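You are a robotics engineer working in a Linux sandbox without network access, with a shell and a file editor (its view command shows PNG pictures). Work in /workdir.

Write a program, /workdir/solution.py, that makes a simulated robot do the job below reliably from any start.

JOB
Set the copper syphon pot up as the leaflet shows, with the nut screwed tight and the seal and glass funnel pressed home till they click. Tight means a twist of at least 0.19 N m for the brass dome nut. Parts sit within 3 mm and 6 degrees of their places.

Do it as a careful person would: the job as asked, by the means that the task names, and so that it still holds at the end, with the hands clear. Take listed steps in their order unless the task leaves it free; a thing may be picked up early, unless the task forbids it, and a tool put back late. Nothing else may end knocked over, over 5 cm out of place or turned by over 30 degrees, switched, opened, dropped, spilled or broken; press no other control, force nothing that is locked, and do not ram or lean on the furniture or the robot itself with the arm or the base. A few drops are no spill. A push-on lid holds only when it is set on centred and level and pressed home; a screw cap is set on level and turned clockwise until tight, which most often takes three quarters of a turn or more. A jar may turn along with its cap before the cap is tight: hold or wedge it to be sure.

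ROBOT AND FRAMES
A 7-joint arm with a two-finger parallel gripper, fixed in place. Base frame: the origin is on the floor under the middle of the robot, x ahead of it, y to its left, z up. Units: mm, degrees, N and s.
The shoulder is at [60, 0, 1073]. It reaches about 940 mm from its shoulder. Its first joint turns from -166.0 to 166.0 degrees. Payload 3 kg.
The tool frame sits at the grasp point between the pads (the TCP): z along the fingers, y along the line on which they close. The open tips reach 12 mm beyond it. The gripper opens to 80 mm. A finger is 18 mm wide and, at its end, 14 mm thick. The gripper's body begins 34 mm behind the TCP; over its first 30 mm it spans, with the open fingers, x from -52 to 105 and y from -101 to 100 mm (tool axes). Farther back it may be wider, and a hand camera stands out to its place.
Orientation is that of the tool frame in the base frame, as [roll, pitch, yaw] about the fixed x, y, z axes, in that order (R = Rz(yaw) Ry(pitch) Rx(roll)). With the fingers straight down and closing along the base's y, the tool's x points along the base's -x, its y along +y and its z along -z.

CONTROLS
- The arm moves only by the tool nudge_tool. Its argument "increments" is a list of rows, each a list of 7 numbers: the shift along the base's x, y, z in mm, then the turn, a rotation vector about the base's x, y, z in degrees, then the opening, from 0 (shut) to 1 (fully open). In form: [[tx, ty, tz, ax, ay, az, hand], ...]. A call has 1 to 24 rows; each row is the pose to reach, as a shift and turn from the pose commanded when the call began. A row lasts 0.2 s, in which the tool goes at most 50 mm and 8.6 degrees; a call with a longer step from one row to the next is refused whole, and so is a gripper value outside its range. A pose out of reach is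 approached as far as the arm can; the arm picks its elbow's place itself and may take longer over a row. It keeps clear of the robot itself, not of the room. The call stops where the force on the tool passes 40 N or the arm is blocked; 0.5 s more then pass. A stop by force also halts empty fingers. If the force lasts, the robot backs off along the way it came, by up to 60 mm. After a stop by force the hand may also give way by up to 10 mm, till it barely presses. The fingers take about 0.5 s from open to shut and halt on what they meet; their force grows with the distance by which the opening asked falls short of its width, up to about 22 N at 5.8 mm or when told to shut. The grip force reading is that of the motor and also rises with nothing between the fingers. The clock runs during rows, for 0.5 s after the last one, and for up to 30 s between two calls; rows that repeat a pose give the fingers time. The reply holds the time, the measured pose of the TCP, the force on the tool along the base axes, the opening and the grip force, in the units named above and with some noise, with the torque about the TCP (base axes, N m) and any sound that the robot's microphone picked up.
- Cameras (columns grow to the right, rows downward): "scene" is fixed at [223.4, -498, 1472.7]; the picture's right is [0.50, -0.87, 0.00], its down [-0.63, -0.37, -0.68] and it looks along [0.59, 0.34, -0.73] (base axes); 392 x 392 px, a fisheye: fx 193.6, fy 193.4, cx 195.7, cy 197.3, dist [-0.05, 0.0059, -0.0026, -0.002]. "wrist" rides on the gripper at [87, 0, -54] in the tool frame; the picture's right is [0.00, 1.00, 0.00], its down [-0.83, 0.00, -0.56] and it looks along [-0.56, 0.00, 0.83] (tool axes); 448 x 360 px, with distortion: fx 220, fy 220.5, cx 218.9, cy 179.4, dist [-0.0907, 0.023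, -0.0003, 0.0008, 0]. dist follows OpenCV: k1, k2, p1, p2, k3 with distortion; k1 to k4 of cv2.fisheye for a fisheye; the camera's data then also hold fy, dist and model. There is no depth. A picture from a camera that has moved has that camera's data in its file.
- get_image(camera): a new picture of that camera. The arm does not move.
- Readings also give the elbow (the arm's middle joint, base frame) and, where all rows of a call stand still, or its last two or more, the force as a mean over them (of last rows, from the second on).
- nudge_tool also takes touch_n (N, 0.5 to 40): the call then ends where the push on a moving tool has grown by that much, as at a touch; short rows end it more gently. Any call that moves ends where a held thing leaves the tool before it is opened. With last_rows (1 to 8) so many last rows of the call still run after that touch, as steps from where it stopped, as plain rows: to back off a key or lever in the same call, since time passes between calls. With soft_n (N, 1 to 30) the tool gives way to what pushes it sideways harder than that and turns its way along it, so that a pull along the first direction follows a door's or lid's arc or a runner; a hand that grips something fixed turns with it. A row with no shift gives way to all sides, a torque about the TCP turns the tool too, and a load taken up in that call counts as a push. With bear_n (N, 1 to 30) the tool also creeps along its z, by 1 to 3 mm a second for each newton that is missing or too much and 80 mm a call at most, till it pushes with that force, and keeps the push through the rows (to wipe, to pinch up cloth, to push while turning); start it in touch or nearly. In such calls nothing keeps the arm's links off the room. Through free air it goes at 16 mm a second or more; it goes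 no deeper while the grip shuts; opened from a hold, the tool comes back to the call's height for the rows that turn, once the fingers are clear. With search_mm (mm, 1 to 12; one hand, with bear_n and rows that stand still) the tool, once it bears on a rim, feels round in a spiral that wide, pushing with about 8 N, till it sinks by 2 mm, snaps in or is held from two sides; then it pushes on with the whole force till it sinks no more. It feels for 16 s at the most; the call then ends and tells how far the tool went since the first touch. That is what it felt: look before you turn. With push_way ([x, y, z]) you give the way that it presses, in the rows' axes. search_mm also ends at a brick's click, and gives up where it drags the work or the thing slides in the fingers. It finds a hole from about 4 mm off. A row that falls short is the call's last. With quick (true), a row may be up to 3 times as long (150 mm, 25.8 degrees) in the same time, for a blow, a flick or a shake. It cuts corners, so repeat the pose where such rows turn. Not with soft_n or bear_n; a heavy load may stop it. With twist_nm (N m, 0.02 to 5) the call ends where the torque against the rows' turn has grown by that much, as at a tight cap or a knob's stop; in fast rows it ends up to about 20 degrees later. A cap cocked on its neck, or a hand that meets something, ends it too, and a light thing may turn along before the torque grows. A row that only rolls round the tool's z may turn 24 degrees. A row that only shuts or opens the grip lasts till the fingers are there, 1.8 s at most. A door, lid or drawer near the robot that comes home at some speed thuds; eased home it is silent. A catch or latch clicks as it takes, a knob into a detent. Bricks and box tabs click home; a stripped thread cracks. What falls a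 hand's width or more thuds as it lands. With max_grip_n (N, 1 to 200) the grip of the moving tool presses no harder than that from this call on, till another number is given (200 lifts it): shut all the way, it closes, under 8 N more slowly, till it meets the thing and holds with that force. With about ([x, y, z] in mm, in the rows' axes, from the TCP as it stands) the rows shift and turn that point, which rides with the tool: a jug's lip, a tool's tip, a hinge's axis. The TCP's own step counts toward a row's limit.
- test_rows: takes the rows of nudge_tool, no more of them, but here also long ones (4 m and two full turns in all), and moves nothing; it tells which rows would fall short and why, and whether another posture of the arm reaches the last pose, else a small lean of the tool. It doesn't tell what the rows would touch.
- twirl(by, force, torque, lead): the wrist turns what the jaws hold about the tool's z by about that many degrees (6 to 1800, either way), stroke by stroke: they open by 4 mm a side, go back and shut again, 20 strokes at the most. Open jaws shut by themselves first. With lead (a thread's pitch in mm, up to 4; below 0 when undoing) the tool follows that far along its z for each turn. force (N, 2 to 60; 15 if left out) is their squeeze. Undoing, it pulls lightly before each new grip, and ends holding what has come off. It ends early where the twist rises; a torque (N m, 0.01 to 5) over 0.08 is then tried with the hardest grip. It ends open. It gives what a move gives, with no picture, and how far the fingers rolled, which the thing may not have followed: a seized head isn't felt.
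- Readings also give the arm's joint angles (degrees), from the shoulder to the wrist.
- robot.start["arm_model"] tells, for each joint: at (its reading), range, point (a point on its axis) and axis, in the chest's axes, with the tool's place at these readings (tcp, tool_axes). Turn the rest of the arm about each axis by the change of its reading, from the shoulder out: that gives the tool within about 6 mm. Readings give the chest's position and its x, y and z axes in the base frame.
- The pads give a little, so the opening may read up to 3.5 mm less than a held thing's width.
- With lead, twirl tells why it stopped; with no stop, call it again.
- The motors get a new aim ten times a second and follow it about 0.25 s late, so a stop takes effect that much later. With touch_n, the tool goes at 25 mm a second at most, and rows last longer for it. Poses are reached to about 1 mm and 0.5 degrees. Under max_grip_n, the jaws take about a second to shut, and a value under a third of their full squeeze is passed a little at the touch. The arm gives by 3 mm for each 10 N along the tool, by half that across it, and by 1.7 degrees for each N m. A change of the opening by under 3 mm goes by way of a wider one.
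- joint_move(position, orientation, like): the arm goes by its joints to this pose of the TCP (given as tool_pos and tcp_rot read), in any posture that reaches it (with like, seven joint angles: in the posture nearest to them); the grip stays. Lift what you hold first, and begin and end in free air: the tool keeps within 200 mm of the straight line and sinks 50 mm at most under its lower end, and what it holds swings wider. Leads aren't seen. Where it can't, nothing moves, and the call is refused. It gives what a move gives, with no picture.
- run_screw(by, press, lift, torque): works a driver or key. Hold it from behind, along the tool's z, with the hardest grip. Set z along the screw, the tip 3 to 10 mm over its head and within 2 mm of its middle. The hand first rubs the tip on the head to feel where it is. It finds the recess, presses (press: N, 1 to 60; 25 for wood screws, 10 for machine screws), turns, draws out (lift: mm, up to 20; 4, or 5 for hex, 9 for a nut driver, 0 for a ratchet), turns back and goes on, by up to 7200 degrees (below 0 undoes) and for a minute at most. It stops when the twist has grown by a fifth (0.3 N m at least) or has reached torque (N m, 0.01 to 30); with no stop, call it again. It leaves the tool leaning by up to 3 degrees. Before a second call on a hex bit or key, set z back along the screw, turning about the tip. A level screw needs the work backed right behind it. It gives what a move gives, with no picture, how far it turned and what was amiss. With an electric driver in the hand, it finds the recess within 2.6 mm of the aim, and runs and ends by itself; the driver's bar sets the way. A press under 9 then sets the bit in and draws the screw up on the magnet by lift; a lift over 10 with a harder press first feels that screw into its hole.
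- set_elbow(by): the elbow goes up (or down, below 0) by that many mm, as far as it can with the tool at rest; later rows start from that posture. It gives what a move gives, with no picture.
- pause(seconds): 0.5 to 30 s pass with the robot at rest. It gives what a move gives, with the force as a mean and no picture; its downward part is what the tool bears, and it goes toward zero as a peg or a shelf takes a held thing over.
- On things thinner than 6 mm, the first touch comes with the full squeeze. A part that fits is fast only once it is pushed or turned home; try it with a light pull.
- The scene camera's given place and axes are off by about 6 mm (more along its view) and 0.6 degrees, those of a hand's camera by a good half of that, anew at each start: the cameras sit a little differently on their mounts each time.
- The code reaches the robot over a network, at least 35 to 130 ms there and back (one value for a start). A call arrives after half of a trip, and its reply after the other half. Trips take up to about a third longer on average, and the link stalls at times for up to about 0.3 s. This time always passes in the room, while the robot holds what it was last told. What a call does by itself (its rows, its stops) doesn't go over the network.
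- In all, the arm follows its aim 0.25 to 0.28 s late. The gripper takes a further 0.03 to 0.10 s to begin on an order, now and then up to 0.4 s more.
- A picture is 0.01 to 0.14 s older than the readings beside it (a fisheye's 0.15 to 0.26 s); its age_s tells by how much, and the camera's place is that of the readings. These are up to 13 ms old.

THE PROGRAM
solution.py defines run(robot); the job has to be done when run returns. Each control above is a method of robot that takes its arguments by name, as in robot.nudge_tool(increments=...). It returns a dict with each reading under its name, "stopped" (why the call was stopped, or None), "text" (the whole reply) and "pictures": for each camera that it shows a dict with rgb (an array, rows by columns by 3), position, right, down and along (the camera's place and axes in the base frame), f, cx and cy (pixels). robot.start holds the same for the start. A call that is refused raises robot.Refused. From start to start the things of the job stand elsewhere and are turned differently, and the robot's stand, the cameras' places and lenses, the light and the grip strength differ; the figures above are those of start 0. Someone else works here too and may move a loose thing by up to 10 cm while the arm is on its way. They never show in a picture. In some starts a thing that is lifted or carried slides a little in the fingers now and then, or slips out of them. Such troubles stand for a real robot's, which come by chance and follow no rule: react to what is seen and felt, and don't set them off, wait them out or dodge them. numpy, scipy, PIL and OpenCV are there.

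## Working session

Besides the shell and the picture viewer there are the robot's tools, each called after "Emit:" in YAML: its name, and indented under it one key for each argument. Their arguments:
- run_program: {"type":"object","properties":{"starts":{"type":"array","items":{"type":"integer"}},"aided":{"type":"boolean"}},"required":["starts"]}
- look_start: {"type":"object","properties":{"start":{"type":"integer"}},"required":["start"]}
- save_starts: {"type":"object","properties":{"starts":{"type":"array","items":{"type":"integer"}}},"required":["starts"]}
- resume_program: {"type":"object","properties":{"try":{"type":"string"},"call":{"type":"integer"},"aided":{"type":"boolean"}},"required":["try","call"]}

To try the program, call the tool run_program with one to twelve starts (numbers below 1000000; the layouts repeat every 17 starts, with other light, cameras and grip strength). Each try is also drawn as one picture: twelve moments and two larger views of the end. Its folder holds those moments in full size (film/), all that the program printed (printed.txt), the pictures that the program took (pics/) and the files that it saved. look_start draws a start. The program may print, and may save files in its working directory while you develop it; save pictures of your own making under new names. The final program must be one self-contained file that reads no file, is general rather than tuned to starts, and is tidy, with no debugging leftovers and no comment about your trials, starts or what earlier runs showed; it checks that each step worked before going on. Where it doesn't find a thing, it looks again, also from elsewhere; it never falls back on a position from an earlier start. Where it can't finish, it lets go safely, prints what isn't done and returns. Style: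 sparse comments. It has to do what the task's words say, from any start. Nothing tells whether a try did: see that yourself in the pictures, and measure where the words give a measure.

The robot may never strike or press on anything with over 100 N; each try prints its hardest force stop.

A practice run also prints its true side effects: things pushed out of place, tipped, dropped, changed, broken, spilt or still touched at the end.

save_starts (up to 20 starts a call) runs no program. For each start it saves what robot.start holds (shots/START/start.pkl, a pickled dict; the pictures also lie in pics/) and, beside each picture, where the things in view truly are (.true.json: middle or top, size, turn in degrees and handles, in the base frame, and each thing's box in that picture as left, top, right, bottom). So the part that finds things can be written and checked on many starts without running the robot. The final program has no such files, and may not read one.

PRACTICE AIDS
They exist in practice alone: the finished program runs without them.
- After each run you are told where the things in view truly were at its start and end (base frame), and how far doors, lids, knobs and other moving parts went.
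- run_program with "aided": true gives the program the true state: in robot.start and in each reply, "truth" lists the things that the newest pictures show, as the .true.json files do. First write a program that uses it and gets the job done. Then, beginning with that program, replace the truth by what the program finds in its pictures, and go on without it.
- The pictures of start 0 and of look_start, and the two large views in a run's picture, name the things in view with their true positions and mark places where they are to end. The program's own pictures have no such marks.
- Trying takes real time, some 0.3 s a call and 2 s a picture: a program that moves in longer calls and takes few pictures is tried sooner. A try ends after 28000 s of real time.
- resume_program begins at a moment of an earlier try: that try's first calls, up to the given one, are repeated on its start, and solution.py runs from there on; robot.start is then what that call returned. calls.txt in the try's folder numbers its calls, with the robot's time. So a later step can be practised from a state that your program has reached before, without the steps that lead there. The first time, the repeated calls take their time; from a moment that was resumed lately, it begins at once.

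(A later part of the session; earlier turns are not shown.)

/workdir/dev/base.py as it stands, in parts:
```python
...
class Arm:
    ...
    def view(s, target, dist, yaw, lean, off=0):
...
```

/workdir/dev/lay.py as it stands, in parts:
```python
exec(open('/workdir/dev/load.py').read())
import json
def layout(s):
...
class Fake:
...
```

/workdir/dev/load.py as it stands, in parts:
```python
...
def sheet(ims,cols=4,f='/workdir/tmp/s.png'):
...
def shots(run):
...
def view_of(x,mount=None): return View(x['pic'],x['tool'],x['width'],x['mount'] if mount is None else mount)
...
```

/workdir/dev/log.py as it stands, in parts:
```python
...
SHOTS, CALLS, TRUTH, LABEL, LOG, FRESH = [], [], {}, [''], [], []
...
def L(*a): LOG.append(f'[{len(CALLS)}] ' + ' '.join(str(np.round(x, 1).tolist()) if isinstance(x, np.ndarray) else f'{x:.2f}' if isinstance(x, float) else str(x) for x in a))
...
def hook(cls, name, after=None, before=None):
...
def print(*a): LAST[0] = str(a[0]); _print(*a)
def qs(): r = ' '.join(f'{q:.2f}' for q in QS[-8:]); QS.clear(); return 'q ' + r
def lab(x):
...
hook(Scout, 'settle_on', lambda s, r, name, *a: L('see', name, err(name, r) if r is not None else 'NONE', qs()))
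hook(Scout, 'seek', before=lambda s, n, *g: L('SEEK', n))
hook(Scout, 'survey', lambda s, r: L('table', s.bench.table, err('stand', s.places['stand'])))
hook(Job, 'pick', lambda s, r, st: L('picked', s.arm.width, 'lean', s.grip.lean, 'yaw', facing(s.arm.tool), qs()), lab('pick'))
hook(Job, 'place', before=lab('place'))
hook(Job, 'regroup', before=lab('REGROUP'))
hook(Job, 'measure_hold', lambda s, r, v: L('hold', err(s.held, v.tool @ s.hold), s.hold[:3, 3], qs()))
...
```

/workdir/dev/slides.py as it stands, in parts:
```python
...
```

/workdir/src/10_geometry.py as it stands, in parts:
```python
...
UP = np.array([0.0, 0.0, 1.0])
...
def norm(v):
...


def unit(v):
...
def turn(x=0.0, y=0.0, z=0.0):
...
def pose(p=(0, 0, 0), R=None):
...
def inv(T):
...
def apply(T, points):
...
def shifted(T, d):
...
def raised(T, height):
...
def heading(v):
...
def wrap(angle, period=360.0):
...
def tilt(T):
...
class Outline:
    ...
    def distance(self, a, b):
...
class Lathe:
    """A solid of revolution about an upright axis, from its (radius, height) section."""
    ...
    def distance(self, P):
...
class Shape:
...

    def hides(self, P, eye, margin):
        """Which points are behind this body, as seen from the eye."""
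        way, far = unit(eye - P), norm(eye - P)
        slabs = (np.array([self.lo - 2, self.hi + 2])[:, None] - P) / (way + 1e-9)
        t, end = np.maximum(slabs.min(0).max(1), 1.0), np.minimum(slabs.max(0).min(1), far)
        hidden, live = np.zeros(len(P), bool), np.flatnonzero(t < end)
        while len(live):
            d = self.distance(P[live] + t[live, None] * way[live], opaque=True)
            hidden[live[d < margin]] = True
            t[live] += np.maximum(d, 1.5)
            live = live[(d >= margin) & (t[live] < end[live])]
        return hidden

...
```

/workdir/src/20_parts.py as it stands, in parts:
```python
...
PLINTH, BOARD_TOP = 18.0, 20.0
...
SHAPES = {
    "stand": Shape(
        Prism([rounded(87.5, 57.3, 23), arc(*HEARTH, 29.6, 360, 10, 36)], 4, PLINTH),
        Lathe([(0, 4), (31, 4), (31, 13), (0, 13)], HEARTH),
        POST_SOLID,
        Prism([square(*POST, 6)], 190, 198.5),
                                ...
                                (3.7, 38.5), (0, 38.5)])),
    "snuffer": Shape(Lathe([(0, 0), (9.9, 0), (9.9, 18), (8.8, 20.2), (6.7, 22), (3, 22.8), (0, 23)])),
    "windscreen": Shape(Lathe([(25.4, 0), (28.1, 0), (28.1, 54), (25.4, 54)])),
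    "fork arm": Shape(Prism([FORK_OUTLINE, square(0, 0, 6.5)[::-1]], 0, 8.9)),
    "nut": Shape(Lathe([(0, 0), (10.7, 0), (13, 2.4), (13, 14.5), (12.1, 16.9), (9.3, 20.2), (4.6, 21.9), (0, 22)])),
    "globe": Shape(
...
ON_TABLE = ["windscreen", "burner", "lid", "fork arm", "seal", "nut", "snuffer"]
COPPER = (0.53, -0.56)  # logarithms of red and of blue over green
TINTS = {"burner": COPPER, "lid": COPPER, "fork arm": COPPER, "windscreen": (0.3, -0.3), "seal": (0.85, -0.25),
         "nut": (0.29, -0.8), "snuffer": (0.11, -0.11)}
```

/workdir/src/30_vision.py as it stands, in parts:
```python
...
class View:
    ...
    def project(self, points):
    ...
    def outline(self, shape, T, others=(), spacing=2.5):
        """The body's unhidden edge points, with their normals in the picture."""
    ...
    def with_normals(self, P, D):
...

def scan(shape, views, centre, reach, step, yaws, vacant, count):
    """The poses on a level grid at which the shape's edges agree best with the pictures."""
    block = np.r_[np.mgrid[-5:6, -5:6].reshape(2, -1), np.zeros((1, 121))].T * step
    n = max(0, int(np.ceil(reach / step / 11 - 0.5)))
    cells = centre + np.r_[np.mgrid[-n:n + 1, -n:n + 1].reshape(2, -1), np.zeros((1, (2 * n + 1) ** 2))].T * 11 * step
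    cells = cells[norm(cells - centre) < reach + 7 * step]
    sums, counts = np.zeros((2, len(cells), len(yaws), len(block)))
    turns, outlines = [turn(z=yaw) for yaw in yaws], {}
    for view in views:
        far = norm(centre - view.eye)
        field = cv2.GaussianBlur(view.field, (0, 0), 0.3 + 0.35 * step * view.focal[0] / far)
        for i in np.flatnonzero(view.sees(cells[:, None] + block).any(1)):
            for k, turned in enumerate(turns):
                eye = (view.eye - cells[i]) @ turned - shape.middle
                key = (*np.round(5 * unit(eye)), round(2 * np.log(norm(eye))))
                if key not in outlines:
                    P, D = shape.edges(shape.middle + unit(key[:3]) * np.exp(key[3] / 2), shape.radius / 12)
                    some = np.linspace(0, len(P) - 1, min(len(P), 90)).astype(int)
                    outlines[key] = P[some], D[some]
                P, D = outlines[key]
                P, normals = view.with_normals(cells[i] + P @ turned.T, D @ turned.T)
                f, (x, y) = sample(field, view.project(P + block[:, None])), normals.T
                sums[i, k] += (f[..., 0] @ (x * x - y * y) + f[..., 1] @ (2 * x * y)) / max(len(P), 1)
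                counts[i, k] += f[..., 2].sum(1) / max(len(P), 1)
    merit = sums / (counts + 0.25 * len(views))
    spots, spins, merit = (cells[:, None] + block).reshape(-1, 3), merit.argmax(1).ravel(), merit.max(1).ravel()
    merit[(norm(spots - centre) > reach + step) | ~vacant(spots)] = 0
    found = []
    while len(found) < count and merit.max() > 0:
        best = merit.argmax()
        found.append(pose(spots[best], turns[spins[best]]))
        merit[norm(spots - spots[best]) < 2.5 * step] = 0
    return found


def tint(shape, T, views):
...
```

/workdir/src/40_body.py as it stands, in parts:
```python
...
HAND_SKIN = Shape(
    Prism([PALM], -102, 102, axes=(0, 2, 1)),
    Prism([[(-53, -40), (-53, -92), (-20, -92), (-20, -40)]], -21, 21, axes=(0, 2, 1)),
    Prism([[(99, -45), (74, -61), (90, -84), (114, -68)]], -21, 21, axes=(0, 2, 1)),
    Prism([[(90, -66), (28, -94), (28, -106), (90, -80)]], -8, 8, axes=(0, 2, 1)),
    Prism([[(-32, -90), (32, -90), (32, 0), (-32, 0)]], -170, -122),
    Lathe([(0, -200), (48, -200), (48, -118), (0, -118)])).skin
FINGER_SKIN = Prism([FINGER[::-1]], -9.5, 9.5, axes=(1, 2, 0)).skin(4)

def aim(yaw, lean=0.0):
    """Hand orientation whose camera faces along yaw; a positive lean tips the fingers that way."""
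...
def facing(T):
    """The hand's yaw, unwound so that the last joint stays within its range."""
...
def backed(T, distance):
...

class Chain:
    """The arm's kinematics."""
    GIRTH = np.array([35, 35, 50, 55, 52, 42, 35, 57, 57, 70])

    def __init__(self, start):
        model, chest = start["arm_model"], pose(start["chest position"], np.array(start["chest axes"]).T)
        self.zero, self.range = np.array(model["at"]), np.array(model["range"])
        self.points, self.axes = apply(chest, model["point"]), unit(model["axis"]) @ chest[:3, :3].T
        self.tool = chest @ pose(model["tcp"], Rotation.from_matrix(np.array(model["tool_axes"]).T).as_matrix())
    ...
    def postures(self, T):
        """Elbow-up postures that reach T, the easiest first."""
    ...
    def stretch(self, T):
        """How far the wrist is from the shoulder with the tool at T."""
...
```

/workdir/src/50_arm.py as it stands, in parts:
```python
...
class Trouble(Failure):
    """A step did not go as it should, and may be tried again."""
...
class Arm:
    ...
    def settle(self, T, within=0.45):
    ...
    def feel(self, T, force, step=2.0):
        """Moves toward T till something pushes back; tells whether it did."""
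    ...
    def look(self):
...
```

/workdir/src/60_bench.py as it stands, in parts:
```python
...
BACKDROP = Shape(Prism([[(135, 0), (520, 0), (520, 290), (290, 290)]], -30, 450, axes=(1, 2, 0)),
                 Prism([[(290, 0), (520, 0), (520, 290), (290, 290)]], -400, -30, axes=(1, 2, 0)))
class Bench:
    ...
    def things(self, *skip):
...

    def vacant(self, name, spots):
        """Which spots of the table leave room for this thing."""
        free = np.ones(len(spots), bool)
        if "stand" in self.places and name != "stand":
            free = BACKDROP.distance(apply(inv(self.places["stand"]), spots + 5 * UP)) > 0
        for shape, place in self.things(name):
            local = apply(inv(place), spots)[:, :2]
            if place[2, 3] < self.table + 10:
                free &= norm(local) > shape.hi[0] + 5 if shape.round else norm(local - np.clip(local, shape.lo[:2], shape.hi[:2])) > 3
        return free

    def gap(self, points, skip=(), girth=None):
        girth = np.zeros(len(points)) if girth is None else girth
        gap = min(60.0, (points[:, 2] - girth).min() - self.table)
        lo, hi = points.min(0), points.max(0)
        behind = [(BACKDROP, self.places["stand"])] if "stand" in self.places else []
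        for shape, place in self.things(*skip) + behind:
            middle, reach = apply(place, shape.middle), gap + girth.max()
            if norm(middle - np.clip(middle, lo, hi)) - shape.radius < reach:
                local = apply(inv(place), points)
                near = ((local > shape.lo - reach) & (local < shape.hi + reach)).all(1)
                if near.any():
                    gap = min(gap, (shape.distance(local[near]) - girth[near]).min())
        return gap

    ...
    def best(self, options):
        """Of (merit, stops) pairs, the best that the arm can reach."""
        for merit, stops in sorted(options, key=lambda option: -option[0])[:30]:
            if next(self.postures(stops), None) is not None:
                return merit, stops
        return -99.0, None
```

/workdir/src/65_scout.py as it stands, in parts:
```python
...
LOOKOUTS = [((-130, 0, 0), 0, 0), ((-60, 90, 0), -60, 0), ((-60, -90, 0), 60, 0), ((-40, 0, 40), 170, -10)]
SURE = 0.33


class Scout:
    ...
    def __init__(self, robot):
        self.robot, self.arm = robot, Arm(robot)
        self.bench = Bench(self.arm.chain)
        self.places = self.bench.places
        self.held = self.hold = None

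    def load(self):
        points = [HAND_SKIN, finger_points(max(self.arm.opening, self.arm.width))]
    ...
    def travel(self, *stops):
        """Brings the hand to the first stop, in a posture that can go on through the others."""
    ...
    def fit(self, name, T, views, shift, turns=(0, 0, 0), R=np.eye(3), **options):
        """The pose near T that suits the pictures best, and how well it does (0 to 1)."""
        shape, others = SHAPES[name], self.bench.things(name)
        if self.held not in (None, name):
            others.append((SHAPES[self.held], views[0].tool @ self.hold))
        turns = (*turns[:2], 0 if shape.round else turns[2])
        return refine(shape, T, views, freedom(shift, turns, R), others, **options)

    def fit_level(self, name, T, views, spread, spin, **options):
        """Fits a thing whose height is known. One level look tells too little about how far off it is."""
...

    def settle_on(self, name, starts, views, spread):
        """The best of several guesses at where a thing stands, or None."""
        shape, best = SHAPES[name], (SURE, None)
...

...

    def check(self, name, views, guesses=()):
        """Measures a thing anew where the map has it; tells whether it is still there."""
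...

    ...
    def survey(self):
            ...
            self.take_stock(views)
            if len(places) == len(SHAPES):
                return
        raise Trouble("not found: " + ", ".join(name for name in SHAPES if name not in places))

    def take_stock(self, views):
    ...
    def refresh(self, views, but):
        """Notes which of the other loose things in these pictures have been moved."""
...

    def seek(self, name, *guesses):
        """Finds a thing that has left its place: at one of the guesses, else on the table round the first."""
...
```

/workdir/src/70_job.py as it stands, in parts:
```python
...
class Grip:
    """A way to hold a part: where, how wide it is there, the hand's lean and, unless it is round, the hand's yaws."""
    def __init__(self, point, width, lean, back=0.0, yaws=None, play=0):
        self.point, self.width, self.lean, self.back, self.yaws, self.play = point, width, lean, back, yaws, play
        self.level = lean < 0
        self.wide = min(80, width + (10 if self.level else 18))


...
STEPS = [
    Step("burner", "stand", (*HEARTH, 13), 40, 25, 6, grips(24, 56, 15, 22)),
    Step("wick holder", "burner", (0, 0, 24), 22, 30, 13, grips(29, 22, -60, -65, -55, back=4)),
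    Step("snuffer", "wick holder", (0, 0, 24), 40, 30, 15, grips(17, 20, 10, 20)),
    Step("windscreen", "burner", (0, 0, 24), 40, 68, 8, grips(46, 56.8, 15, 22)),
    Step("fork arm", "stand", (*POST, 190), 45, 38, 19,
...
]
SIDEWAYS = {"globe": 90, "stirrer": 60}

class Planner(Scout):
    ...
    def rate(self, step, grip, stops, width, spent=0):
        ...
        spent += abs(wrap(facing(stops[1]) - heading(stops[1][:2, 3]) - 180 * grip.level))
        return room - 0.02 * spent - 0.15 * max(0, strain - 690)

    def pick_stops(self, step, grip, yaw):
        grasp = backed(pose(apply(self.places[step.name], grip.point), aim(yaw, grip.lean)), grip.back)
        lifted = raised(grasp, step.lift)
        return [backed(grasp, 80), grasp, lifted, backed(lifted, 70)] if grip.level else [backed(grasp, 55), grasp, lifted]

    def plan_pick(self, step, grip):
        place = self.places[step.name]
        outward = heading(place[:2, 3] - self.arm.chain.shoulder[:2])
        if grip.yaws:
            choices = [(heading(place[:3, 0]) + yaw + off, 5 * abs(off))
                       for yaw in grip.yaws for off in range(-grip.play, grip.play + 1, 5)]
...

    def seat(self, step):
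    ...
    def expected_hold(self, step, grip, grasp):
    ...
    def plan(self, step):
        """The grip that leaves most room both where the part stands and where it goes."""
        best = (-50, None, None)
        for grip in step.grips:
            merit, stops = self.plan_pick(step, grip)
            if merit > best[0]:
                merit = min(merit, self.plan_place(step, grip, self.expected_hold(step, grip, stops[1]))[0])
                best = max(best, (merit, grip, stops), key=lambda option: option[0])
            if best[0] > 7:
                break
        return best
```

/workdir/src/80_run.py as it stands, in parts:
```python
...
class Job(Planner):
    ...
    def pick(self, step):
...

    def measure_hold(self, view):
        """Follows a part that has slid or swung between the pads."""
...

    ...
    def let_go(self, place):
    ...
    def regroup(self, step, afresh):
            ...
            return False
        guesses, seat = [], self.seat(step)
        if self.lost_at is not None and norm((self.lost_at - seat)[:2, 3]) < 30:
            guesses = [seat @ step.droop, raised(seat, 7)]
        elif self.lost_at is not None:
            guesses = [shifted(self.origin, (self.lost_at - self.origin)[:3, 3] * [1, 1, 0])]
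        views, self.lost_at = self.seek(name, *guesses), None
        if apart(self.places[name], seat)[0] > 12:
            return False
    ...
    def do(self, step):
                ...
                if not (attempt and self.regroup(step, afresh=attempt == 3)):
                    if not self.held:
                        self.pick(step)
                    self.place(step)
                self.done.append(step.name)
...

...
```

```bash
cd /workdir; N=7 python3 dev/sum.py 034; python3 dev/slides.py 034 2>&1 | cut -c1-330; for f in runs/034*/calls.pkl; do python3 - $f <<'E'
import pickle,sys,numpy as np
C=pickle.load(open(sys.argv[1],'rb')); w=80
for i,(n,l,kw,x) in enumerate(C):
    if 'width' not in x: continue
    if x['width']<1.5 and w>1.5 and n!='twirl':
        g=[j for j in range(i) if C[j][1].endswith('pick') and C[j][0]=='pause'][-1]
        print(sys.argv[1][5:16],i+1,l,x['tool_pos'],'from',C[g][3]['tool_pos'],'dt',round(x['time_s']-C[g][3]['time_s'],1),(x['stopped'] or '')[:18],x.get('heard'))
    w=x['width']
E
done
```

```text
034_start34 real 1483 grip 30.20 nut .28 d60 search wic sti | The syphon pot is set up.
  wick holder  s13 [84] == wick holder REGROUP wick holder: it does not go in t 214.10
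  wick holder  s16 [102] hold err [-0.1 0.0 -0.0] tilt 3.6/4 [-28.3 0.1 23.7] q 0.46 0.54 0.54 0.53 0.70 0.72 0.72 SLID 5.8
  lid REGROUP  s54 [373] == lid REGROUP lid: it slipped out of the fingers t 890.80
034_start35 real 1520 grip 26.10 nut .16 .19 .24 d87 search wic | The syphon pot is set up.
  nut place s30 [180] {} [424.5 418.9 810.3] F [-0.6 -0.3 -0.1] w 0.00 stopped in row 1: the held thing left the tool; the commanded pose is
  nut REGROUP  s30 [180] == nut REGROUP nut: it slipped out of the fingers t 368.00
  nut REGROUP  s32 [187] see nut err [-5.3 4.5 0.0] tilt 0.0/0 q 0.38 0.39
  nut pick s33 [190] see nut NONE q 0.23
  nut pick s35 [196] see nut err [-5.5 4.2 0.0] tilt 0.0/0 q 0.35
  nut pick s36 [199] see nut NONE q 0.26
034_start36 real 1505 grip 26.00 nut .13 .22 d70 search | The syphon pot is set up.
  seal REGROUP s41 [295] == seal REGROUP seal: it does not click home t 704.20
034_start37 real 1079 grip  nut search snu snu snu snu snu | Stopped: the snuffer would not go in its place. Not done: snuffer, win
  snuffer REGR s16 [101] == snuffer REGROUP snuffer: it slipped out of the fingers t 244.20
  snuffer REGR s22 [134] == snuffer REGROUP snuffer: it does not go in t 311.70
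  snuffer plac s26 [151] hold err [-0.6 -3.2 -0.2] tilt 0.2/91 [2.8 0.0 17.7] q 0.31 0.31 0.21 0.19 0.31 0.21 0.20
  snuffer REGR s26 [153] == snuffer REGROUP snuffer: it does not go in t 360.70
  snuffer REGR s32 [190] == snuffer REGROUP snuffer: it does not go in t 433.40
  snuffer REGR s36 [210] == snuffer REGROUP snuffer: it does not go in t 483.70
  snuffer plac s39 [221] hold err [0.1 -3.2 0.5] tilt 0.1/88 [3.8 0.2 18.5] q 0.22 0.22 0.11 0.17 0.24 0.12 0.16
034_start38 real 1352 grip 31.10 nut .14 .23 d60 search | The syphon pot is set up.
034_start39 real 1364 grip 37.20 nut .28 d59 search sti | The syphon pot is set up.
034_start40 real 1541 grip 42.20 nut .38 d55 search sti sti | The syphon pot is set up.
  stirrer REGR s62 [431] == stirrer REGROUP stirrer: it does not go in t 945.60
  stirrer plac s66 [448] hold err [-1.7 2.3 -0.7] tilt 0.3/1 yaw 133.6/-47.0 [106.8 -0.1 91.4] q 0.53 0.56 0.62 0.63 0.63 0.69 0.69 SLID 7.6
034_start41 real 1414 grip 20.60 nut .11 .10 .12 .04 .12 .16 .22 d67 search bur sti | The syphon pot is set up.
034_start42 real 1390 grip 36.90 nut .23 d59 search sti | The syphon pot is set up.
034_start43 real 1221 grip  nut search for nut nut nut nut nut | Stopped: the nut would not go in its place. Not done: nut, globe, seal
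  fork arm pla s24 [156] {} [385.3 503.9 917.7] F [1.8 1.3 0.7] w 0.00 stopped in row 9: the held thing left the tool; the commanded pose is
  fork arm REG s24 [156] == fork arm REGROUP fork arm: it slipped out of the fingers t 309.10
  fork arm REG s26 [163] see fork arm NONE q 0.12 0.02
  nut REGROUP  s33 [202] == nut REGROUP nut: it slipped out of the fingers t 387.00
  nut REGROUP  s35 [209] see nut NONE q 0.15 0.15
  nut place s38 [225] hold err [3.4 2.7 0.0] tilt 0.3/180 [-1.6 -0.0 15.6] q 0.56 0.59 0.21 0.06 0.58 0.20 0.06
  nut place s39 [230] hold err [2.6 3.5 -0.2] tilt 0.4/180 [-1.6 -0.0 15.6] q 0.49 0.52 0.18 0.17 0.53 0.18 0.15
034_start44 real 1509 grip 43.90 nut .19 .27 d56 search sti | The syphon pot is set up.
034_start45 real 1023 grip  nut search | Stopped: the burner would not go in its place. Not done: burner, wick 
  burner place s7 [39] {} [586.5 428.3 863.3] F [-0.2 0.3 0.0] w 0.00 stopped in row 22: the held thing left the tool; the commanded pose is
  burner REGRO s7 [39] == burner REGROUP burner: it slipped out of the fingers t 108.50
  burner REGRO s9 [46] see burner err [5.9 1.9 -17.9] tilt 0.0/0 q 0.02 0.37
  burner pick s10 [50] see burner NONE q 0.16
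  burner pick s12 [56] see burner err [7.2 2.7 -17.9] tilt 0.0/0 q 0.38
  burner pick s13 [60] see burner NONE q 0.15
  burner pick s15 [66] see burner err [7.2 2.7 -17.9] tilt 0.0/0 q 0.39
034_start34 wick holder 74 [-0.5, -0.6, -3.1] tilt 2; wick holder 90 [-0.1, -0.2, -1.5] tilt 54; wick holder 101 [-0.1, -0.3, -2.7] tilt 4; snuffer 130 [-0.1, 0.4, -10.4] tilt 1; globe 268 [0.8, -0.4, -3.8] tilt 1
034_start37 snuffer 137 [-0.5, -0.0, -0.4] tilt 99; snuffer 144 [-0.3, -0.3, 0.1] tilt 91; snuffer 193 [0.5, -0.3, 0.3] tilt 99; snuffer 200 [0.0, -0.8, -0.1] tilt 89; snuffer 213 [0.4, -0.1, -0.7] tilt 98; snuffer 220 [-0.4, 0.0, 0.2] tilt 88
034_start40 stirrer 417 [0.9, -1.2, -13.3] tilt 0; stirrer 435 [-0.4, -1.3, 2.4] tilt 53; stirrer 442 [0.2, -0.6, -2.8] tilt 1
034_start34 373 lid pick [757.5, 379.3, 820.1] from [756.7, 378.8, 779.1] dt 1.8  None
034_start35 180 nut place [424.5, 418.9, 810.3] from [424.2, 419.0, 765.0] dt 4.1 stopped in row 1:  None
034_start37 101 snuffer pick [453.4, 362.9, 807.6] from [453.0, 360.9, 766.1] dt 2.1  None
034_start43 156 fork arm place [385.3, 503.9, 917.7] from [327.4, 624.3, 763.0] dt 5.3 stopped in row 9:  None
034_start43 202 nut pick [474.2, 423.7, 810.2] from [473.1, 422.2, 764.5] dt 2.1  None
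034_start45 39 burner place [586.5, 428.3, 863.3] from [622.6, 383.6, 774.4] dt 9.2 stopped in row 22: None
```

```bash
cd /workdir; cat > dev/x3.py <<'E'
exec(open('/workdir/dev/load.py').read())
ims=[]
def crop(x,n,label):
    v=view_of(x); t=x['truth'][n]; c=v.project(np.array([t['centre']]))[0]; h=max(16,1.3*SHAPES[n].radius*220/norm(t['centre']-v.eye)); sc=150/h
    im=cv2.warpAffine(v.rgb,np.array([[-sc,0,150+sc*c[0]],[0,-sc,150+sc*c[1]]]),(300,300),flags=cv2.INTER_CUBIC)
    cv2.putText(im,f"{label} t{t['tilt']} y{t['yaw']}",(3,14),0,.45,(255,255,0),1); return im
for run,n,ks in (('034_start43','nut',(34,35,36,37,38)),('034_start37','snuffer',(17,18,19,20,21)),('034_start45','burner',(8,9,10,11,12))):
    S=shots(run)
    for k in ks: ims.append(crop(S[k],n,f'{k}'))
sheet(ims,5)
E
python3 dev/x3.py
```

```text
(no output)
```

View /workdir/tmp/s.png

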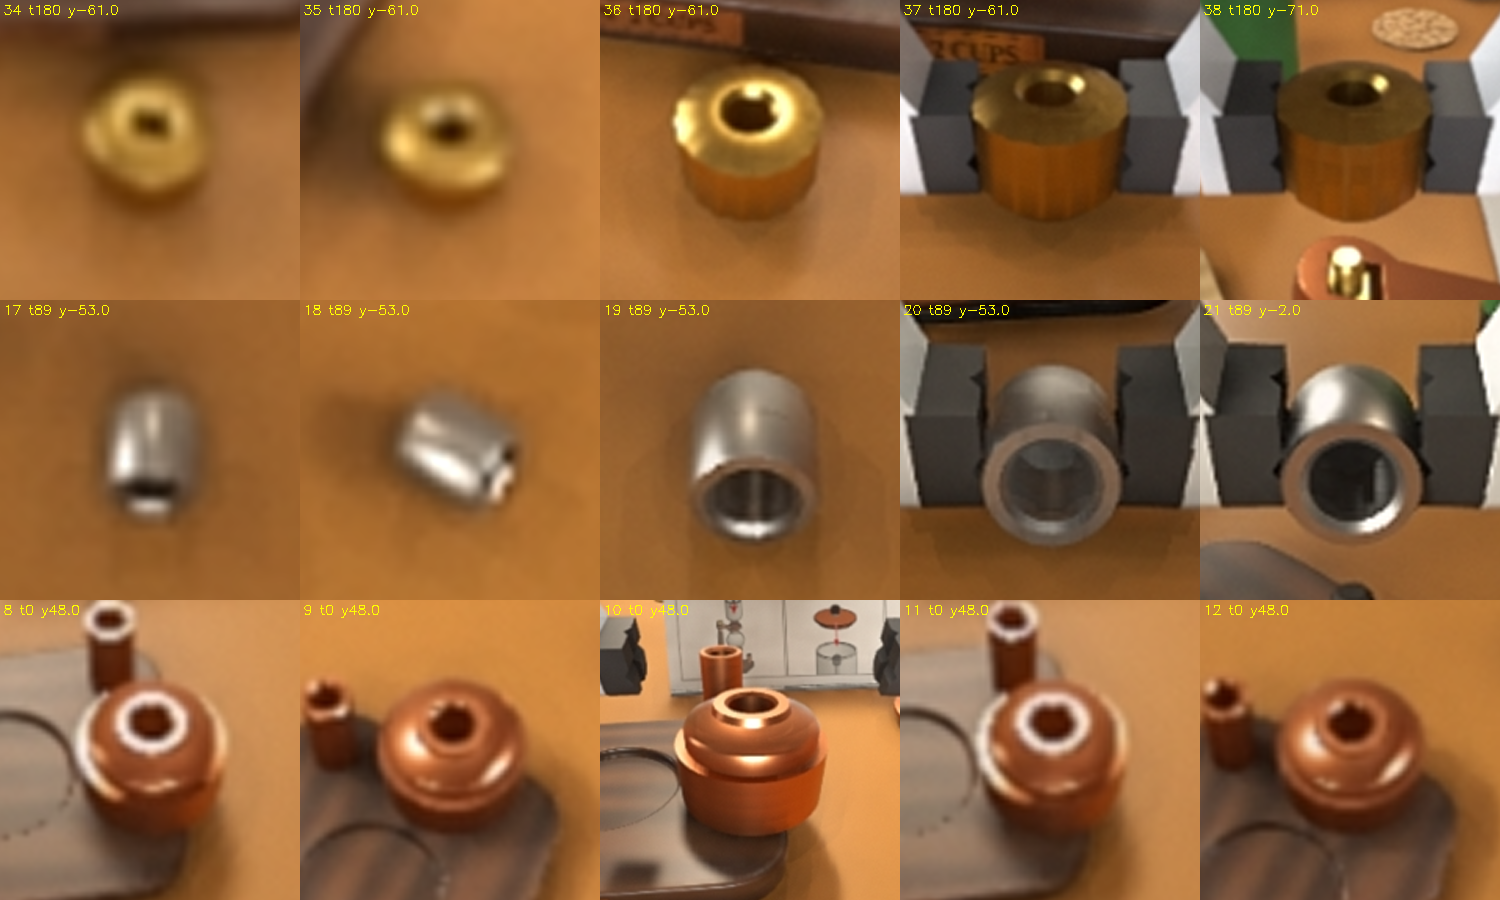

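```bash
cd /workdir; cp -r src tmp/src_034; python3 - <<'E'
def edit(p,*pairs):
    s=open(p).read()
    for a,b in pairs:
        assert s.count(a)==1,(p,a,s.count(a))
        s=s.replace(a,b)
    open(p,'w').write(s)
def between(p,a,b,new):
    s=open(p).read(); i=s.index(a); j=s.index(b,i) if b else len(s)
    open(p,'w').write(s[:i]+new+s[j:])

edit('src/10_geometry.py',('''    def hides(self, P, eye, margin):''','''    def lying(self, slant, yaw):
        """The pose in which it rests on the level z = 0, tipped toward yaw, with its middle over the origin."""
        R = turn(z=yaw) @ turn(y=slant)
        height = (self.solids[0].outline.a @ [abs(R[2, 0]), -R[2, 2]]).max() if slant else 0
        return pose((*-(R @ self.middle)[:2], height), R)

    def hides(self, P, eye, margin):'''))

edit('src/20_parts.py',
('''Lathe([(0, 0), (9.9, 0), (9.9, 18), (8.8, 20.2), (6.7, 22), (3, 22.8), (0, 23)])''','''Lathe([(0, 19), (7.4, 19), (7.4, 0), (9.9, 0), (9.9, 18), (8.8, 20.2), (6.7, 22), (3, 22.8), (0, 23)])'''),
('''Lathe([(0, 0), (10.7, 0), (13, 2.4), (13, 14.5), (12.1, 16.9), (9.3, 20.2), (4.6, 21.9), (0, 22)])),''','''Lathe([(0, 12), (4.8, 12), (4.8, 0), (10.7, 0), (13, 2.4), (13, 14.5), (12.1, 16.9), (9.3, 20.2), (4.6, 21.9),
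                        (0, 22)])),'''),
('''COPPER = (''','''# The slants at which a loose part can lie, each with the greatest slant from which it settles there.
RESTS = {"windscreen": {0: 32, 90: 180}, "burner": {0: 45, 90: 100, 146: 150, 180: 180}, "lid": {0: 75, 149: 152, 180: 180},
         "fork arm": {0: 180}, "seal": {0: 33, 58: 75, 90: 100, 180: 180}, "nut": {0: 30, 90: 102, 180: 180},
         "snuffer": {0: 24, 90: 104, 180: 180}}
COPPER = ('''))

edit('src/30_vision.py',
('''def scan(shape, views, centre, reach, step, yaws, vacant, count):''','''def scan(shape, views, centre, reach, step, attitudes, vacant, count):'''),
('''    sums, counts = np.zeros((2, len(cells), len(yaws), len(block)))
    turns, outlines = [turn(z=yaw) for yaw in yaws], {}
''','''    cells = cells[vacant((cells[:, None] + block).reshape(-1, 3)).reshape(len(cells), -1).any(1)]
    if not len(cells):
        return []
    (sums, counts), outlines = np.zeros((2, len(cells), len(attitudes), len(block))), {}
'''),
('''            for k, turned in enumerate(turns):
                eye = (view.eye - cells[i]) @ turned - shape.middle
''','''            for k, T in enumerate(attitudes):
                eye = apply(inv(T), view.eye - cells[i]) - shape.middle
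'''),
('''view.with_normals(cells[i] + P @ turned.T, D @ turned.T)''','''view.with_normals(cells[i] + apply(T, P), D @ T[:3, :3].T)'''),
('''pose(spots[best], turns[spins[best]])''','''shifted(attitudes[spins[best]], spots[best])'''))

between('src/60_bench.py','    def vacant(self, name, spots):','    def gap(self','''    def vacant(self, name, spots):
        """Which spots have the table, the stand or the board right under them, and leave room for this thing."""
        free, borne = np.ones(len(spots), bool), spots[:, 2] < self.table + 1
        if "stand" in self.places and name != "stand":
            free = BACKDROP.distance(apply(inv(self.places["stand"]), spots + 5 * UP)) > 0
        for shape, place in self.things(name):
            local = apply(inv(place), spots)
            if shape.round:
                free &= (norm(local[:, :2]) > shape.hi[0] + 5) | (local[:, 2] < -15)
            else:
                free &= shape.distance(local + 5 * UP) > 3
                borne |= (shape.distance(local - 2 * UP) < 0) & (shape.distance(local + 2 * UP) > 1)
        return free & borne

''')
edit('src/60_bench.py',('''            if next(self.postures(stops), None) is not None:''','''            if merit > -99 and next(self.postures(stops), None) is not None:'''))

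p='src/65_scout.py'
edit(p,('''0 if shape.round else turns[2])''','''0 if shape.round and abs(T[2, 2]) > 0.95 else turns[2])'''),
('''SURE = 0.33
''','''SURE, CERTAIN = 0.33, 0.42  # shares of matching edges
'''),
('''        self.held = self.hold = None
''','''        self.held = self.hold = None
        self.homes = []
'''),
('''            if len(places) == len(SHAPES):
                return
''','''            if len(places) == len(SHAPES):
                self.homes = [places[name][:3, 3] for name in ON_TABLE]
                return
'''))
between(p,'    def settle_on(self','    def check(self','''    def rank(self, name, starts, views, spread):
        """Guesses at where a thing is, fitted to the pictures: (share, pose), the best first."""
        shape, fits = SHAPES[name], []
        for T in starts:
            first = np.clip(0.8 * spread * views[0].focal[0] / norm(T[:3, 3] - views[0].eye), 4, 12)
            T, share = self.fit_level(name, T, views, spread, 6, reaches=(first, first / 2, 2.5, 2, 1.5))
            if name in TINTS and len(starts) > 1:
                share *= np.exp(-(max(0, norm(tint(shape, T, views) - TINTS[name]) - 0.18) / 0.2) ** 2)
            fits.append((share, T))
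        return sorted(fits, key=lambda fit: -fit[0])

    def settle_on(self, name, starts, views, spread):
        return next((T for share, T in self.rank(name, starts, views, spread) if share > SURE), None)

    def sightings(self, name, views, around, reach, count, fallen=False):
        """Searches the pictures for a thing upright on the table or, if it may have fallen, lying anyhow."""
        shape, starts = SHAPES[name], []
        step, vacant = np.clip(shape.radius / 7, min(3.5, reach / 10), 10), lambda spots: self.bench.vacant(name, spots)
        for level, slant in itertools.product((0, PLINTH, BOARD_TOP), RESTS[name]) if fallen else [(0, 0)]:
            def search(views, around, reach, step, yaws, count):
                centre = np.array([*around[:2], self.bench.table + level])
                return scan(shape, views, centre, reach, step, [shape.lying(slant, yaw) for yaw in yaws], vacant, count)

            if shape.round:
                starts += search(views, around, reach, step, range(0, 360, 20) if slant % 180 else [0], count)
                continue
            for T in search(views[:3], around, reach, step, range(0, 360, 9), count + 2):
                starts += search(views, apply(T, shape.middle), 2 * step, step / 2.5, heading(T[:3, 0]) + np.arange(-9, 10, 3), 1)
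        return self.rank(name, starts, views, step if shape.round else step / 2.5)

    def spot(self, name, views, around, reach):
        for share, T in self.sightings(name, views, around, reach, 6):
            if share > SURE:
                self.places[name] = T
                return True
        return False

''')
between(p,'    def seek(self',None,'''    def peer(self, name, middle, views):
        """A close look at a part, from a side that these views lack."""
        options, load = [], self.load()
        for yaw, lean, back in itertools.product(range(0, 360, 20), (0, 20), (45, 85, 135, 200)):
            T = backed(pose(middle, aim(yaw, lean)), back + SHAPES[name].radius)
            ends = np.array([middle, (T @ self.arm.mount)[:3, 3]])
            if self.bench.gap(apply(T, load)) > 15 and self.arm.chain.stretch(T) < 700:
                hidden = any(shape.hides(apply(inv(place), ends[:1]), apply(inv(place), ends[1]), 4)[0]
                             for shape, place in self.bench.things(name))
                novelty = min([100, *(abs(wrap(yaw - facing(view.tool))) for view in views)])
                options.append((novelty + 150 * (not hidden) - 0.4 * back - 0.1 * abs(wrap(yaw - heading(middle))), [T]))
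        stops = self.bench.best(options)[1]
        if stops is None:
            raise Trouble("it cannot be seen from near")
        self.travel(*stops)
        return self.arm.look()

    def judge(self, name, views, middle):
        """How a part lies near this point; it may lean on something."""
        fits = self.sightings(name, views, middle, 22, 2, fallen=True)
        for _, T in fits[:3]:
            T, share = self.fit(name, T, views, (3, 3, 4), (10, 10, 10), reaches=(8, 6, 4, 3, 2, 1.5))
            fits.append((share / 1.1 - 0.02, T))
        return sorted(fits, key=lambda fit: -fit[0])

    def inspect(self, name, T):
        """Looks closely where a part seems to be; tells whether it is there, and notes how it lies."""
        before, self.places[name] = self.places[name], T
        self.arm.opening = 80
        middle, views = apply(T, SHAPES[name].middle), []
        while len(views) < 3:
            views.append(self.peer(name, middle, views))
            fits = self.judge(name, views, middle) if len(views) > 1 else []
            if fits and not any(other > 0.85 * fits[0][0] and T[:3, 2] @ fits[0][1][:3, 2] < 0.8 for other, T in fits):
                break
        found = bool(fits) and fits[0][0] > CERTAIN
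        self.places[name] = fits[0][1] if found else before
        return found

    def seek(self, name, around=None, guesses=()):
        """Finds a thing that has left its place: at one of the guesses, else round about a point."""
        around, views, tried = self.places[name][:3, 3] if around is None else around, [], []
        height = max(self.bench.table + 330, around[2] + SHAPES[name].hi[2] + 130 if guesses else 0)
        for offset, yaw, lean in LOOKOUTS:
            try:
                self.travel(pose(turn(z=heading(around)) @ offset + (*around[:2], height), aim(heading(around) + yaw, lean)))
            except Trouble:
                continue
            views.append(self.arm.look())
            if len(views) < 2:
                continue
            self.refresh(views, name)
            place = self.settle_on(name, [*guesses] + [self.places[name]] * (name not in RESTS), views, 3)
            if place is not None:
                self.places[name] = place
                return views
            if name not in RESTS:
                if self.spot(name, views, around, 80 * len(views)):
                    return views
                continue
            for share, T in self.sightings(name, views, around, 80 * len(views), 4, fallen=True)[:6]:
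                middle = apply(T, SHAPES[name].middle)
                if share > 0.8 * SURE and all(norm(middle - other) > 18 for other in tried):
                    tried.append(middle)
                    if self.inspect(name, T):
                        return views
        raise Trouble("it is not found")
''')

p='src/70_job.py'
edit(p,('self.level = lean < 0','self.level = lean <= -55'),
('''SIDEWAYS = {''','''ASKEW = 25  # A part that leans more is stood up before it is used.
SIDEWAYS = {'''),
('''        return room - 0.02 * spent - 0.15 * max(0, strain - 690)''','''        return room - 0.02 * spent - 0.15 * max(0, strain - 690) if room > 0.5 else -99.0'''),
('''        grasp = backed(pose(apply(self.places[step.name], grip.point), aim(yaw, grip.lean)), grip.back)
''','''        place = self.places[step.name]
        askew = turn(*unit(np.cross(UP, place[:3, 2])) * tilt(place) * (tilt(place) < ASKEW))
        grasp = backed(pose(apply(place, grip.point), askew @ aim(yaw, grip.lean)), grip.back)
'''),
('''(heading(place[:3, 0]) + yaw + off, 5 * abs(off))''','''(heading(place[:3, 0 if tilt(place) < ASKEW else 2]) + yaw + off, 5 * abs(off))'''),
('''        best = (-50, None, None)
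''','''        best = (-50, None, None)
        if tilt(self.places[step.name]) >= ASKEW:
            for grip in self.righting_grips(step):
                merit, stops = self.plan_pick(step, grip)
                if stops:
                    return merit, grip, stops
            return best
'''))
s=open(p).read().rstrip('\n')+'''

    def most_upright(self, name, hold):
        """The hand's pose over the level z = 0 that leaves a part nearest upright, its slant, and the slant it settles to."""
        shape = SHAPES[name]
        hand = pose(R=turn(z=90 - heading(hold[1, :3]))) @ inv(hold)
        for slant in sorted(range(-180, 181, 4), key=abs):
            rest = next(rest for rest, most in RESTS[name].items() if abs(slant) <= most)
            T = shape.lying(slant, 0) @ hand
            if abs(slant) >= rest - 2 and headroom(T) > -2:
                return raised(T, max(0, -headroom(T))), abs(slant), rest
        return None, 180, 360

    def righting_grips(self, step):
        """Grips across a fallen part, first those with which it can be set down most upright."""
        place, shape, found = self.places[step.name], SHAPES[step.name], []
        r, z = shape.solids[0].outline.a.T
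        low, high = z[r > r.max() - 0.3].min(), z[r > r.max() - 0.3].max()
        waist, floor = np.arange(low, high + 0.1, 0.5)[:, None] * UP, apply(place, shape.skin)[:, 2].min()
        heels = tilt(place) > 172
        for side, lean in itertools.product((0,) if heels else (0, 180), range(-54, 41, 4)):
            options = []
            for height, back in itertools.product(np.arange(low - 4, high + 10, 2), np.arange(0, 11, 1.5)):
                grip = Grip((0, 0, height), 2 * r.max(), lean, back, None if heels else (side,))
                grasp = self.pick_stops(step, grip, heading(place[:3, 2]) + side)[1]
                hold = inv(grasp) @ place
                on_pad = (abs(apply(hold, waist)[:, [0, 2]] - (0, 3)) < 7.5).all(1).sum() / min(len(waist), 24)
                if on_pad > 0.6 and headroom(grasp) > floor and shape.distance(apply(inv(hold), PALM_SKIN)).min() > 3:
                    _, slant, rest = self.most_upright(step.name, hold)
                    options.append((rest + 0.4 * max(slant - rest, 6) - 10 * min(on_pad, 1) + 0.02 * abs(lean), grip))
            found += sorted(options, key=lambda option: option[0])[:1]
        return [grip for _, grip in sorted(found, key=lambda option: option[0])]

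    def plan_set_down(self, step, grip, hold):
        """A free place on the table, between those where parts have stood."""
        home, _, rest = self.most_upright(step.name, hold)
        options, skin = [], apply(home @ hold, SHAPES[step.name].skin)
        spots = [(a + b) / 2 for a, b in itertools.combinations_with_replacement(self.homes, 2)]
        spots.sort(key=lambda spot: -self.bench.gap(spot + [(0, 0, 60)]) - self.bench.gap(spot + 14 * UP + skin))
        for spot, spin in itertools.product(spots[:10], range(0, 360, 20)):
            T = pose(spot, turn(z=spin))
            if self.bench.gap(apply(raised(T, 14), skin)) > 12:
                stops = [raised(T @ home, 45), T @ home, backed(T @ home, 55)]
                away = abs(wrap(heading((T @ home @ hold)[:3, 2]) - heading(-spot)))  # The next grip comes from its top.
                options.append((self.rate(step, grip, stops, grip.width + 8, 3 * away * (rest > 0)), stops))
        return self.bench.best(options)
'''
open(p,'w').write(s)
edit('src/40_body.py',('''FINGER_SKIN = ''','''PALM_SKIN = HAND_SKIN[(abs(HAND_SKIN[:, 1]) < 40) & (HAND_SKIN[:, 2] > -65)]
FINGER_SKIN = '''),
('''class Chain:''','''def headroom(T):
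    """The height of a level that the hand only just clears."""
    return T[2, 3] + min((HAND_SKIN @ T[2, :3]).min() - 3, (FINGER_SKIN @ T[2, :3]).min() - 0.6)


class Chain:'''))

p='src/80_run.py'
edit(p,('''    def measure_hold(self, view):''','''    def set_down(self, step):
        arm = self.arm
        stops = self.plan_set_down(step, self.grip, self.hold)[1]
        if stops is None:
            raise Trouble("there is no room to stand it up")
        self.travel(*stops)
        arm.settle(raised(stops[1], 18), 1)
        self.way_out = stops[:1]
        arm.feel(raised(stops[1], -1), 2.5)
        self.let_go(arm.tool @ self.hold)
        if not self.inspect(step.name, self.places[step.name]):
            self.seek(step.name)

    def fetch(self, step):
        """Gets the part into the hand, and stands it up first if it has fallen over."""
        for _ in range(5):
            if not self.held:
                self.pick(step)
            if tilt(self.origin) < ASKEW:
                return
            self.set_down(step)
        raise Trouble("it will not stand up")

    def measure_hold(self, view):'''),
('''                    if not self.held:
                        self.pick(step)
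                    self.place(step)''','''                    self.fetch(step)
                    self.place(step)'''),
('''        guesses, seat = [], self.seat(step)
        if self.lost_at is not None and norm((self.lost_at - seat)[:2, 3]) < 30:
            guesses = [seat @ step.droop, raised(seat, 7)]
        elif self.lost_at is not None:
            guesses = [shifted(self.origin, (self.lost_at - self.origin)[:3, 3] * [1, 1, 0])]
        views, self.lost_at = self.seek(name, *guesses), None
''','''        seat, last = self.seat(step), self.places[name] if self.lost_at is None else self.lost_at
        if norm((last - seat)[:2, 3]) < 30:
            views = self.seek(name, seat[:3, 3], [seat @ step.droop, raised(seat, 7)])
        else:
            views = self.seek(name, last[:3, 3])
        self.lost_at = None
'''))
edit('dev/log.py',("hook(Scout, 'seek', before=lambda s, n, *g: L('SEEK', n))","""hook(Scout, 'seek', before=lambda s, n, *g: L('SEEK', n))
def fits(n, r): return '; '.join(f"{q:.2f} t{tilt(T):.0f} h{heading(T[:3, 2]):.0f} " + str((apply(T, SHAPES[n].middle) - TRUTH[n]['centre'] if n in TRUTH else T[:3, 3]).round().astype(int).tolist()).replace(' ', '') for q, T in r[:5])
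hook(Scout, 'sightings', lambda s, r, n, v, a, reach, *x, **k: reach > 30 and (L('sight', n, TRUTH.get(n, {}).get('tilt'), fits(n, r)), qs()))
hook(Scout, 'judge', lambda s, r, n, *a: (L('judge', n, TRUTH.get(n, {}).get('tilt'), fits(n, r)), qs()))
hook(Job, 'set_down', before=lab('set_down'))"""))
E
dev/build.sh dev/log.py; python3 - <<'E'
exec(open('/workdir/dev/lay.py').read())
j=Job(Fake(0)); W=layout(0); j.places.update(W); j.homes=[W[n][:3,3] for n in ON_TABLE]
for st in STEPS:
    n=st.name
    for slant in list(RESTS.get(n,[0]))[1:]:
        t=time.time(); j.places[n]=shifted(SHAPES[n].lying(slant,130),W[n][:3,3])
        G=j.righting_grips(st); t1=time.time()-t; out=[]
        for g in G[:3]:
            hold=j.expected_hold(st,g,j.pick_stops(st,g,heading(j.places[n][:3,2])+(g.yaws or [0])[0])[1]); out.append((g.yaws,g.lean,round(g.point[2]),float(g.back),*j.most_upright(n,hold)[1:]))
        print(n,slant,f'{t1:.1f}s',len(G),out,flush=True)
    j.places[n]=W[n]
E
```

```text
1714 solution.py
burner 90 22.2s 48 [((180,), 30, 17, 7.5, 4, 0), ((180,), 34, 11, 9.0, 4, 0), ((180,), 38, 7, 7.5, 4, 0)]
burner 146 40.4s 48 [((180,), 38, 19, 9.0, 40, 0), ((180,), 34, 19, 7.5, 44, 0), ((180,), -2, 1, 0.0, 88, 90)]
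burner 180 20.6s 24 [(None, 18, 13, 10.5, 96, 90), (None, 22, 3, 0.0, 96, 90), (None, 26, 1, 0.0, 96, 90)]
snuffer 90 10.7s 40 [((180,), 26, 12, 7.5, 12, 0), ((180,), 30, 8, 7.5, 12, 0), ((180,), 22, 12, 7.5, 16, 0)]
snuffer 180 11.4s 23 [(None, -54, 4, 6.0, 96, 90), (None, 34, 10, 10.5, 96, 90), (None, 30, 10, 7.5, 100, 90)]
windscreen 90 35.6s 48 [((180,), 2, 48, 0.0, 4, 0), ((180,), 6, 44, 3.0, 4, 0), ((180,), 10, 40, 4.5, 4, 0)]
nut 90 11.7s 44 [((180,), 30, 8, 6.0, 12, 0), ((0,), -46, 8, 6.0, 12, 0), ((0,), -50, 2, 10.5, 12, 0)]
nut 180 10.2s 23 [(None, -50, 8, 7.5, 96, 90), (None, 30, 6, 3.0, 100, 90), (None, -46, 10, 7.5, 100, 90)]
seal 58 7.9s 47 [((180,), -2, 19, 6.0, 4, 0), ((180,), 2, 13, 7.5, 4, 0), ((180,), 6, 11, 3.0, 4, 0)]
seal 90 11.6s 48 [((180,), 30, 19, 6.0, 4, 0), ((180,), 34, 13, 7.5, 4, 0), ((180,), 38, 11, 10.5, 4, 0)]
seal 180 1.4s 4 [(None, -2, 7, 0.0, 180, 180), (None, 2, 7, 0.0, 180, 180), (None, -6, 11, 4.5, 180, 180)]
lid 149 22.5s 47 [((180,), 34, 11, 10.5, 48, 0), ((180,), 30, 9, 9.0, 52, 0), ((180,), 38, 3, 6.0, 52, 0)]
lid 180 12.5s 24 [(None, -2, 3, 0.0, 148, 149), (None, 2, 3, 0.0, 148, 149), (None, -6, 3, 0.0, 148, 149)]
```

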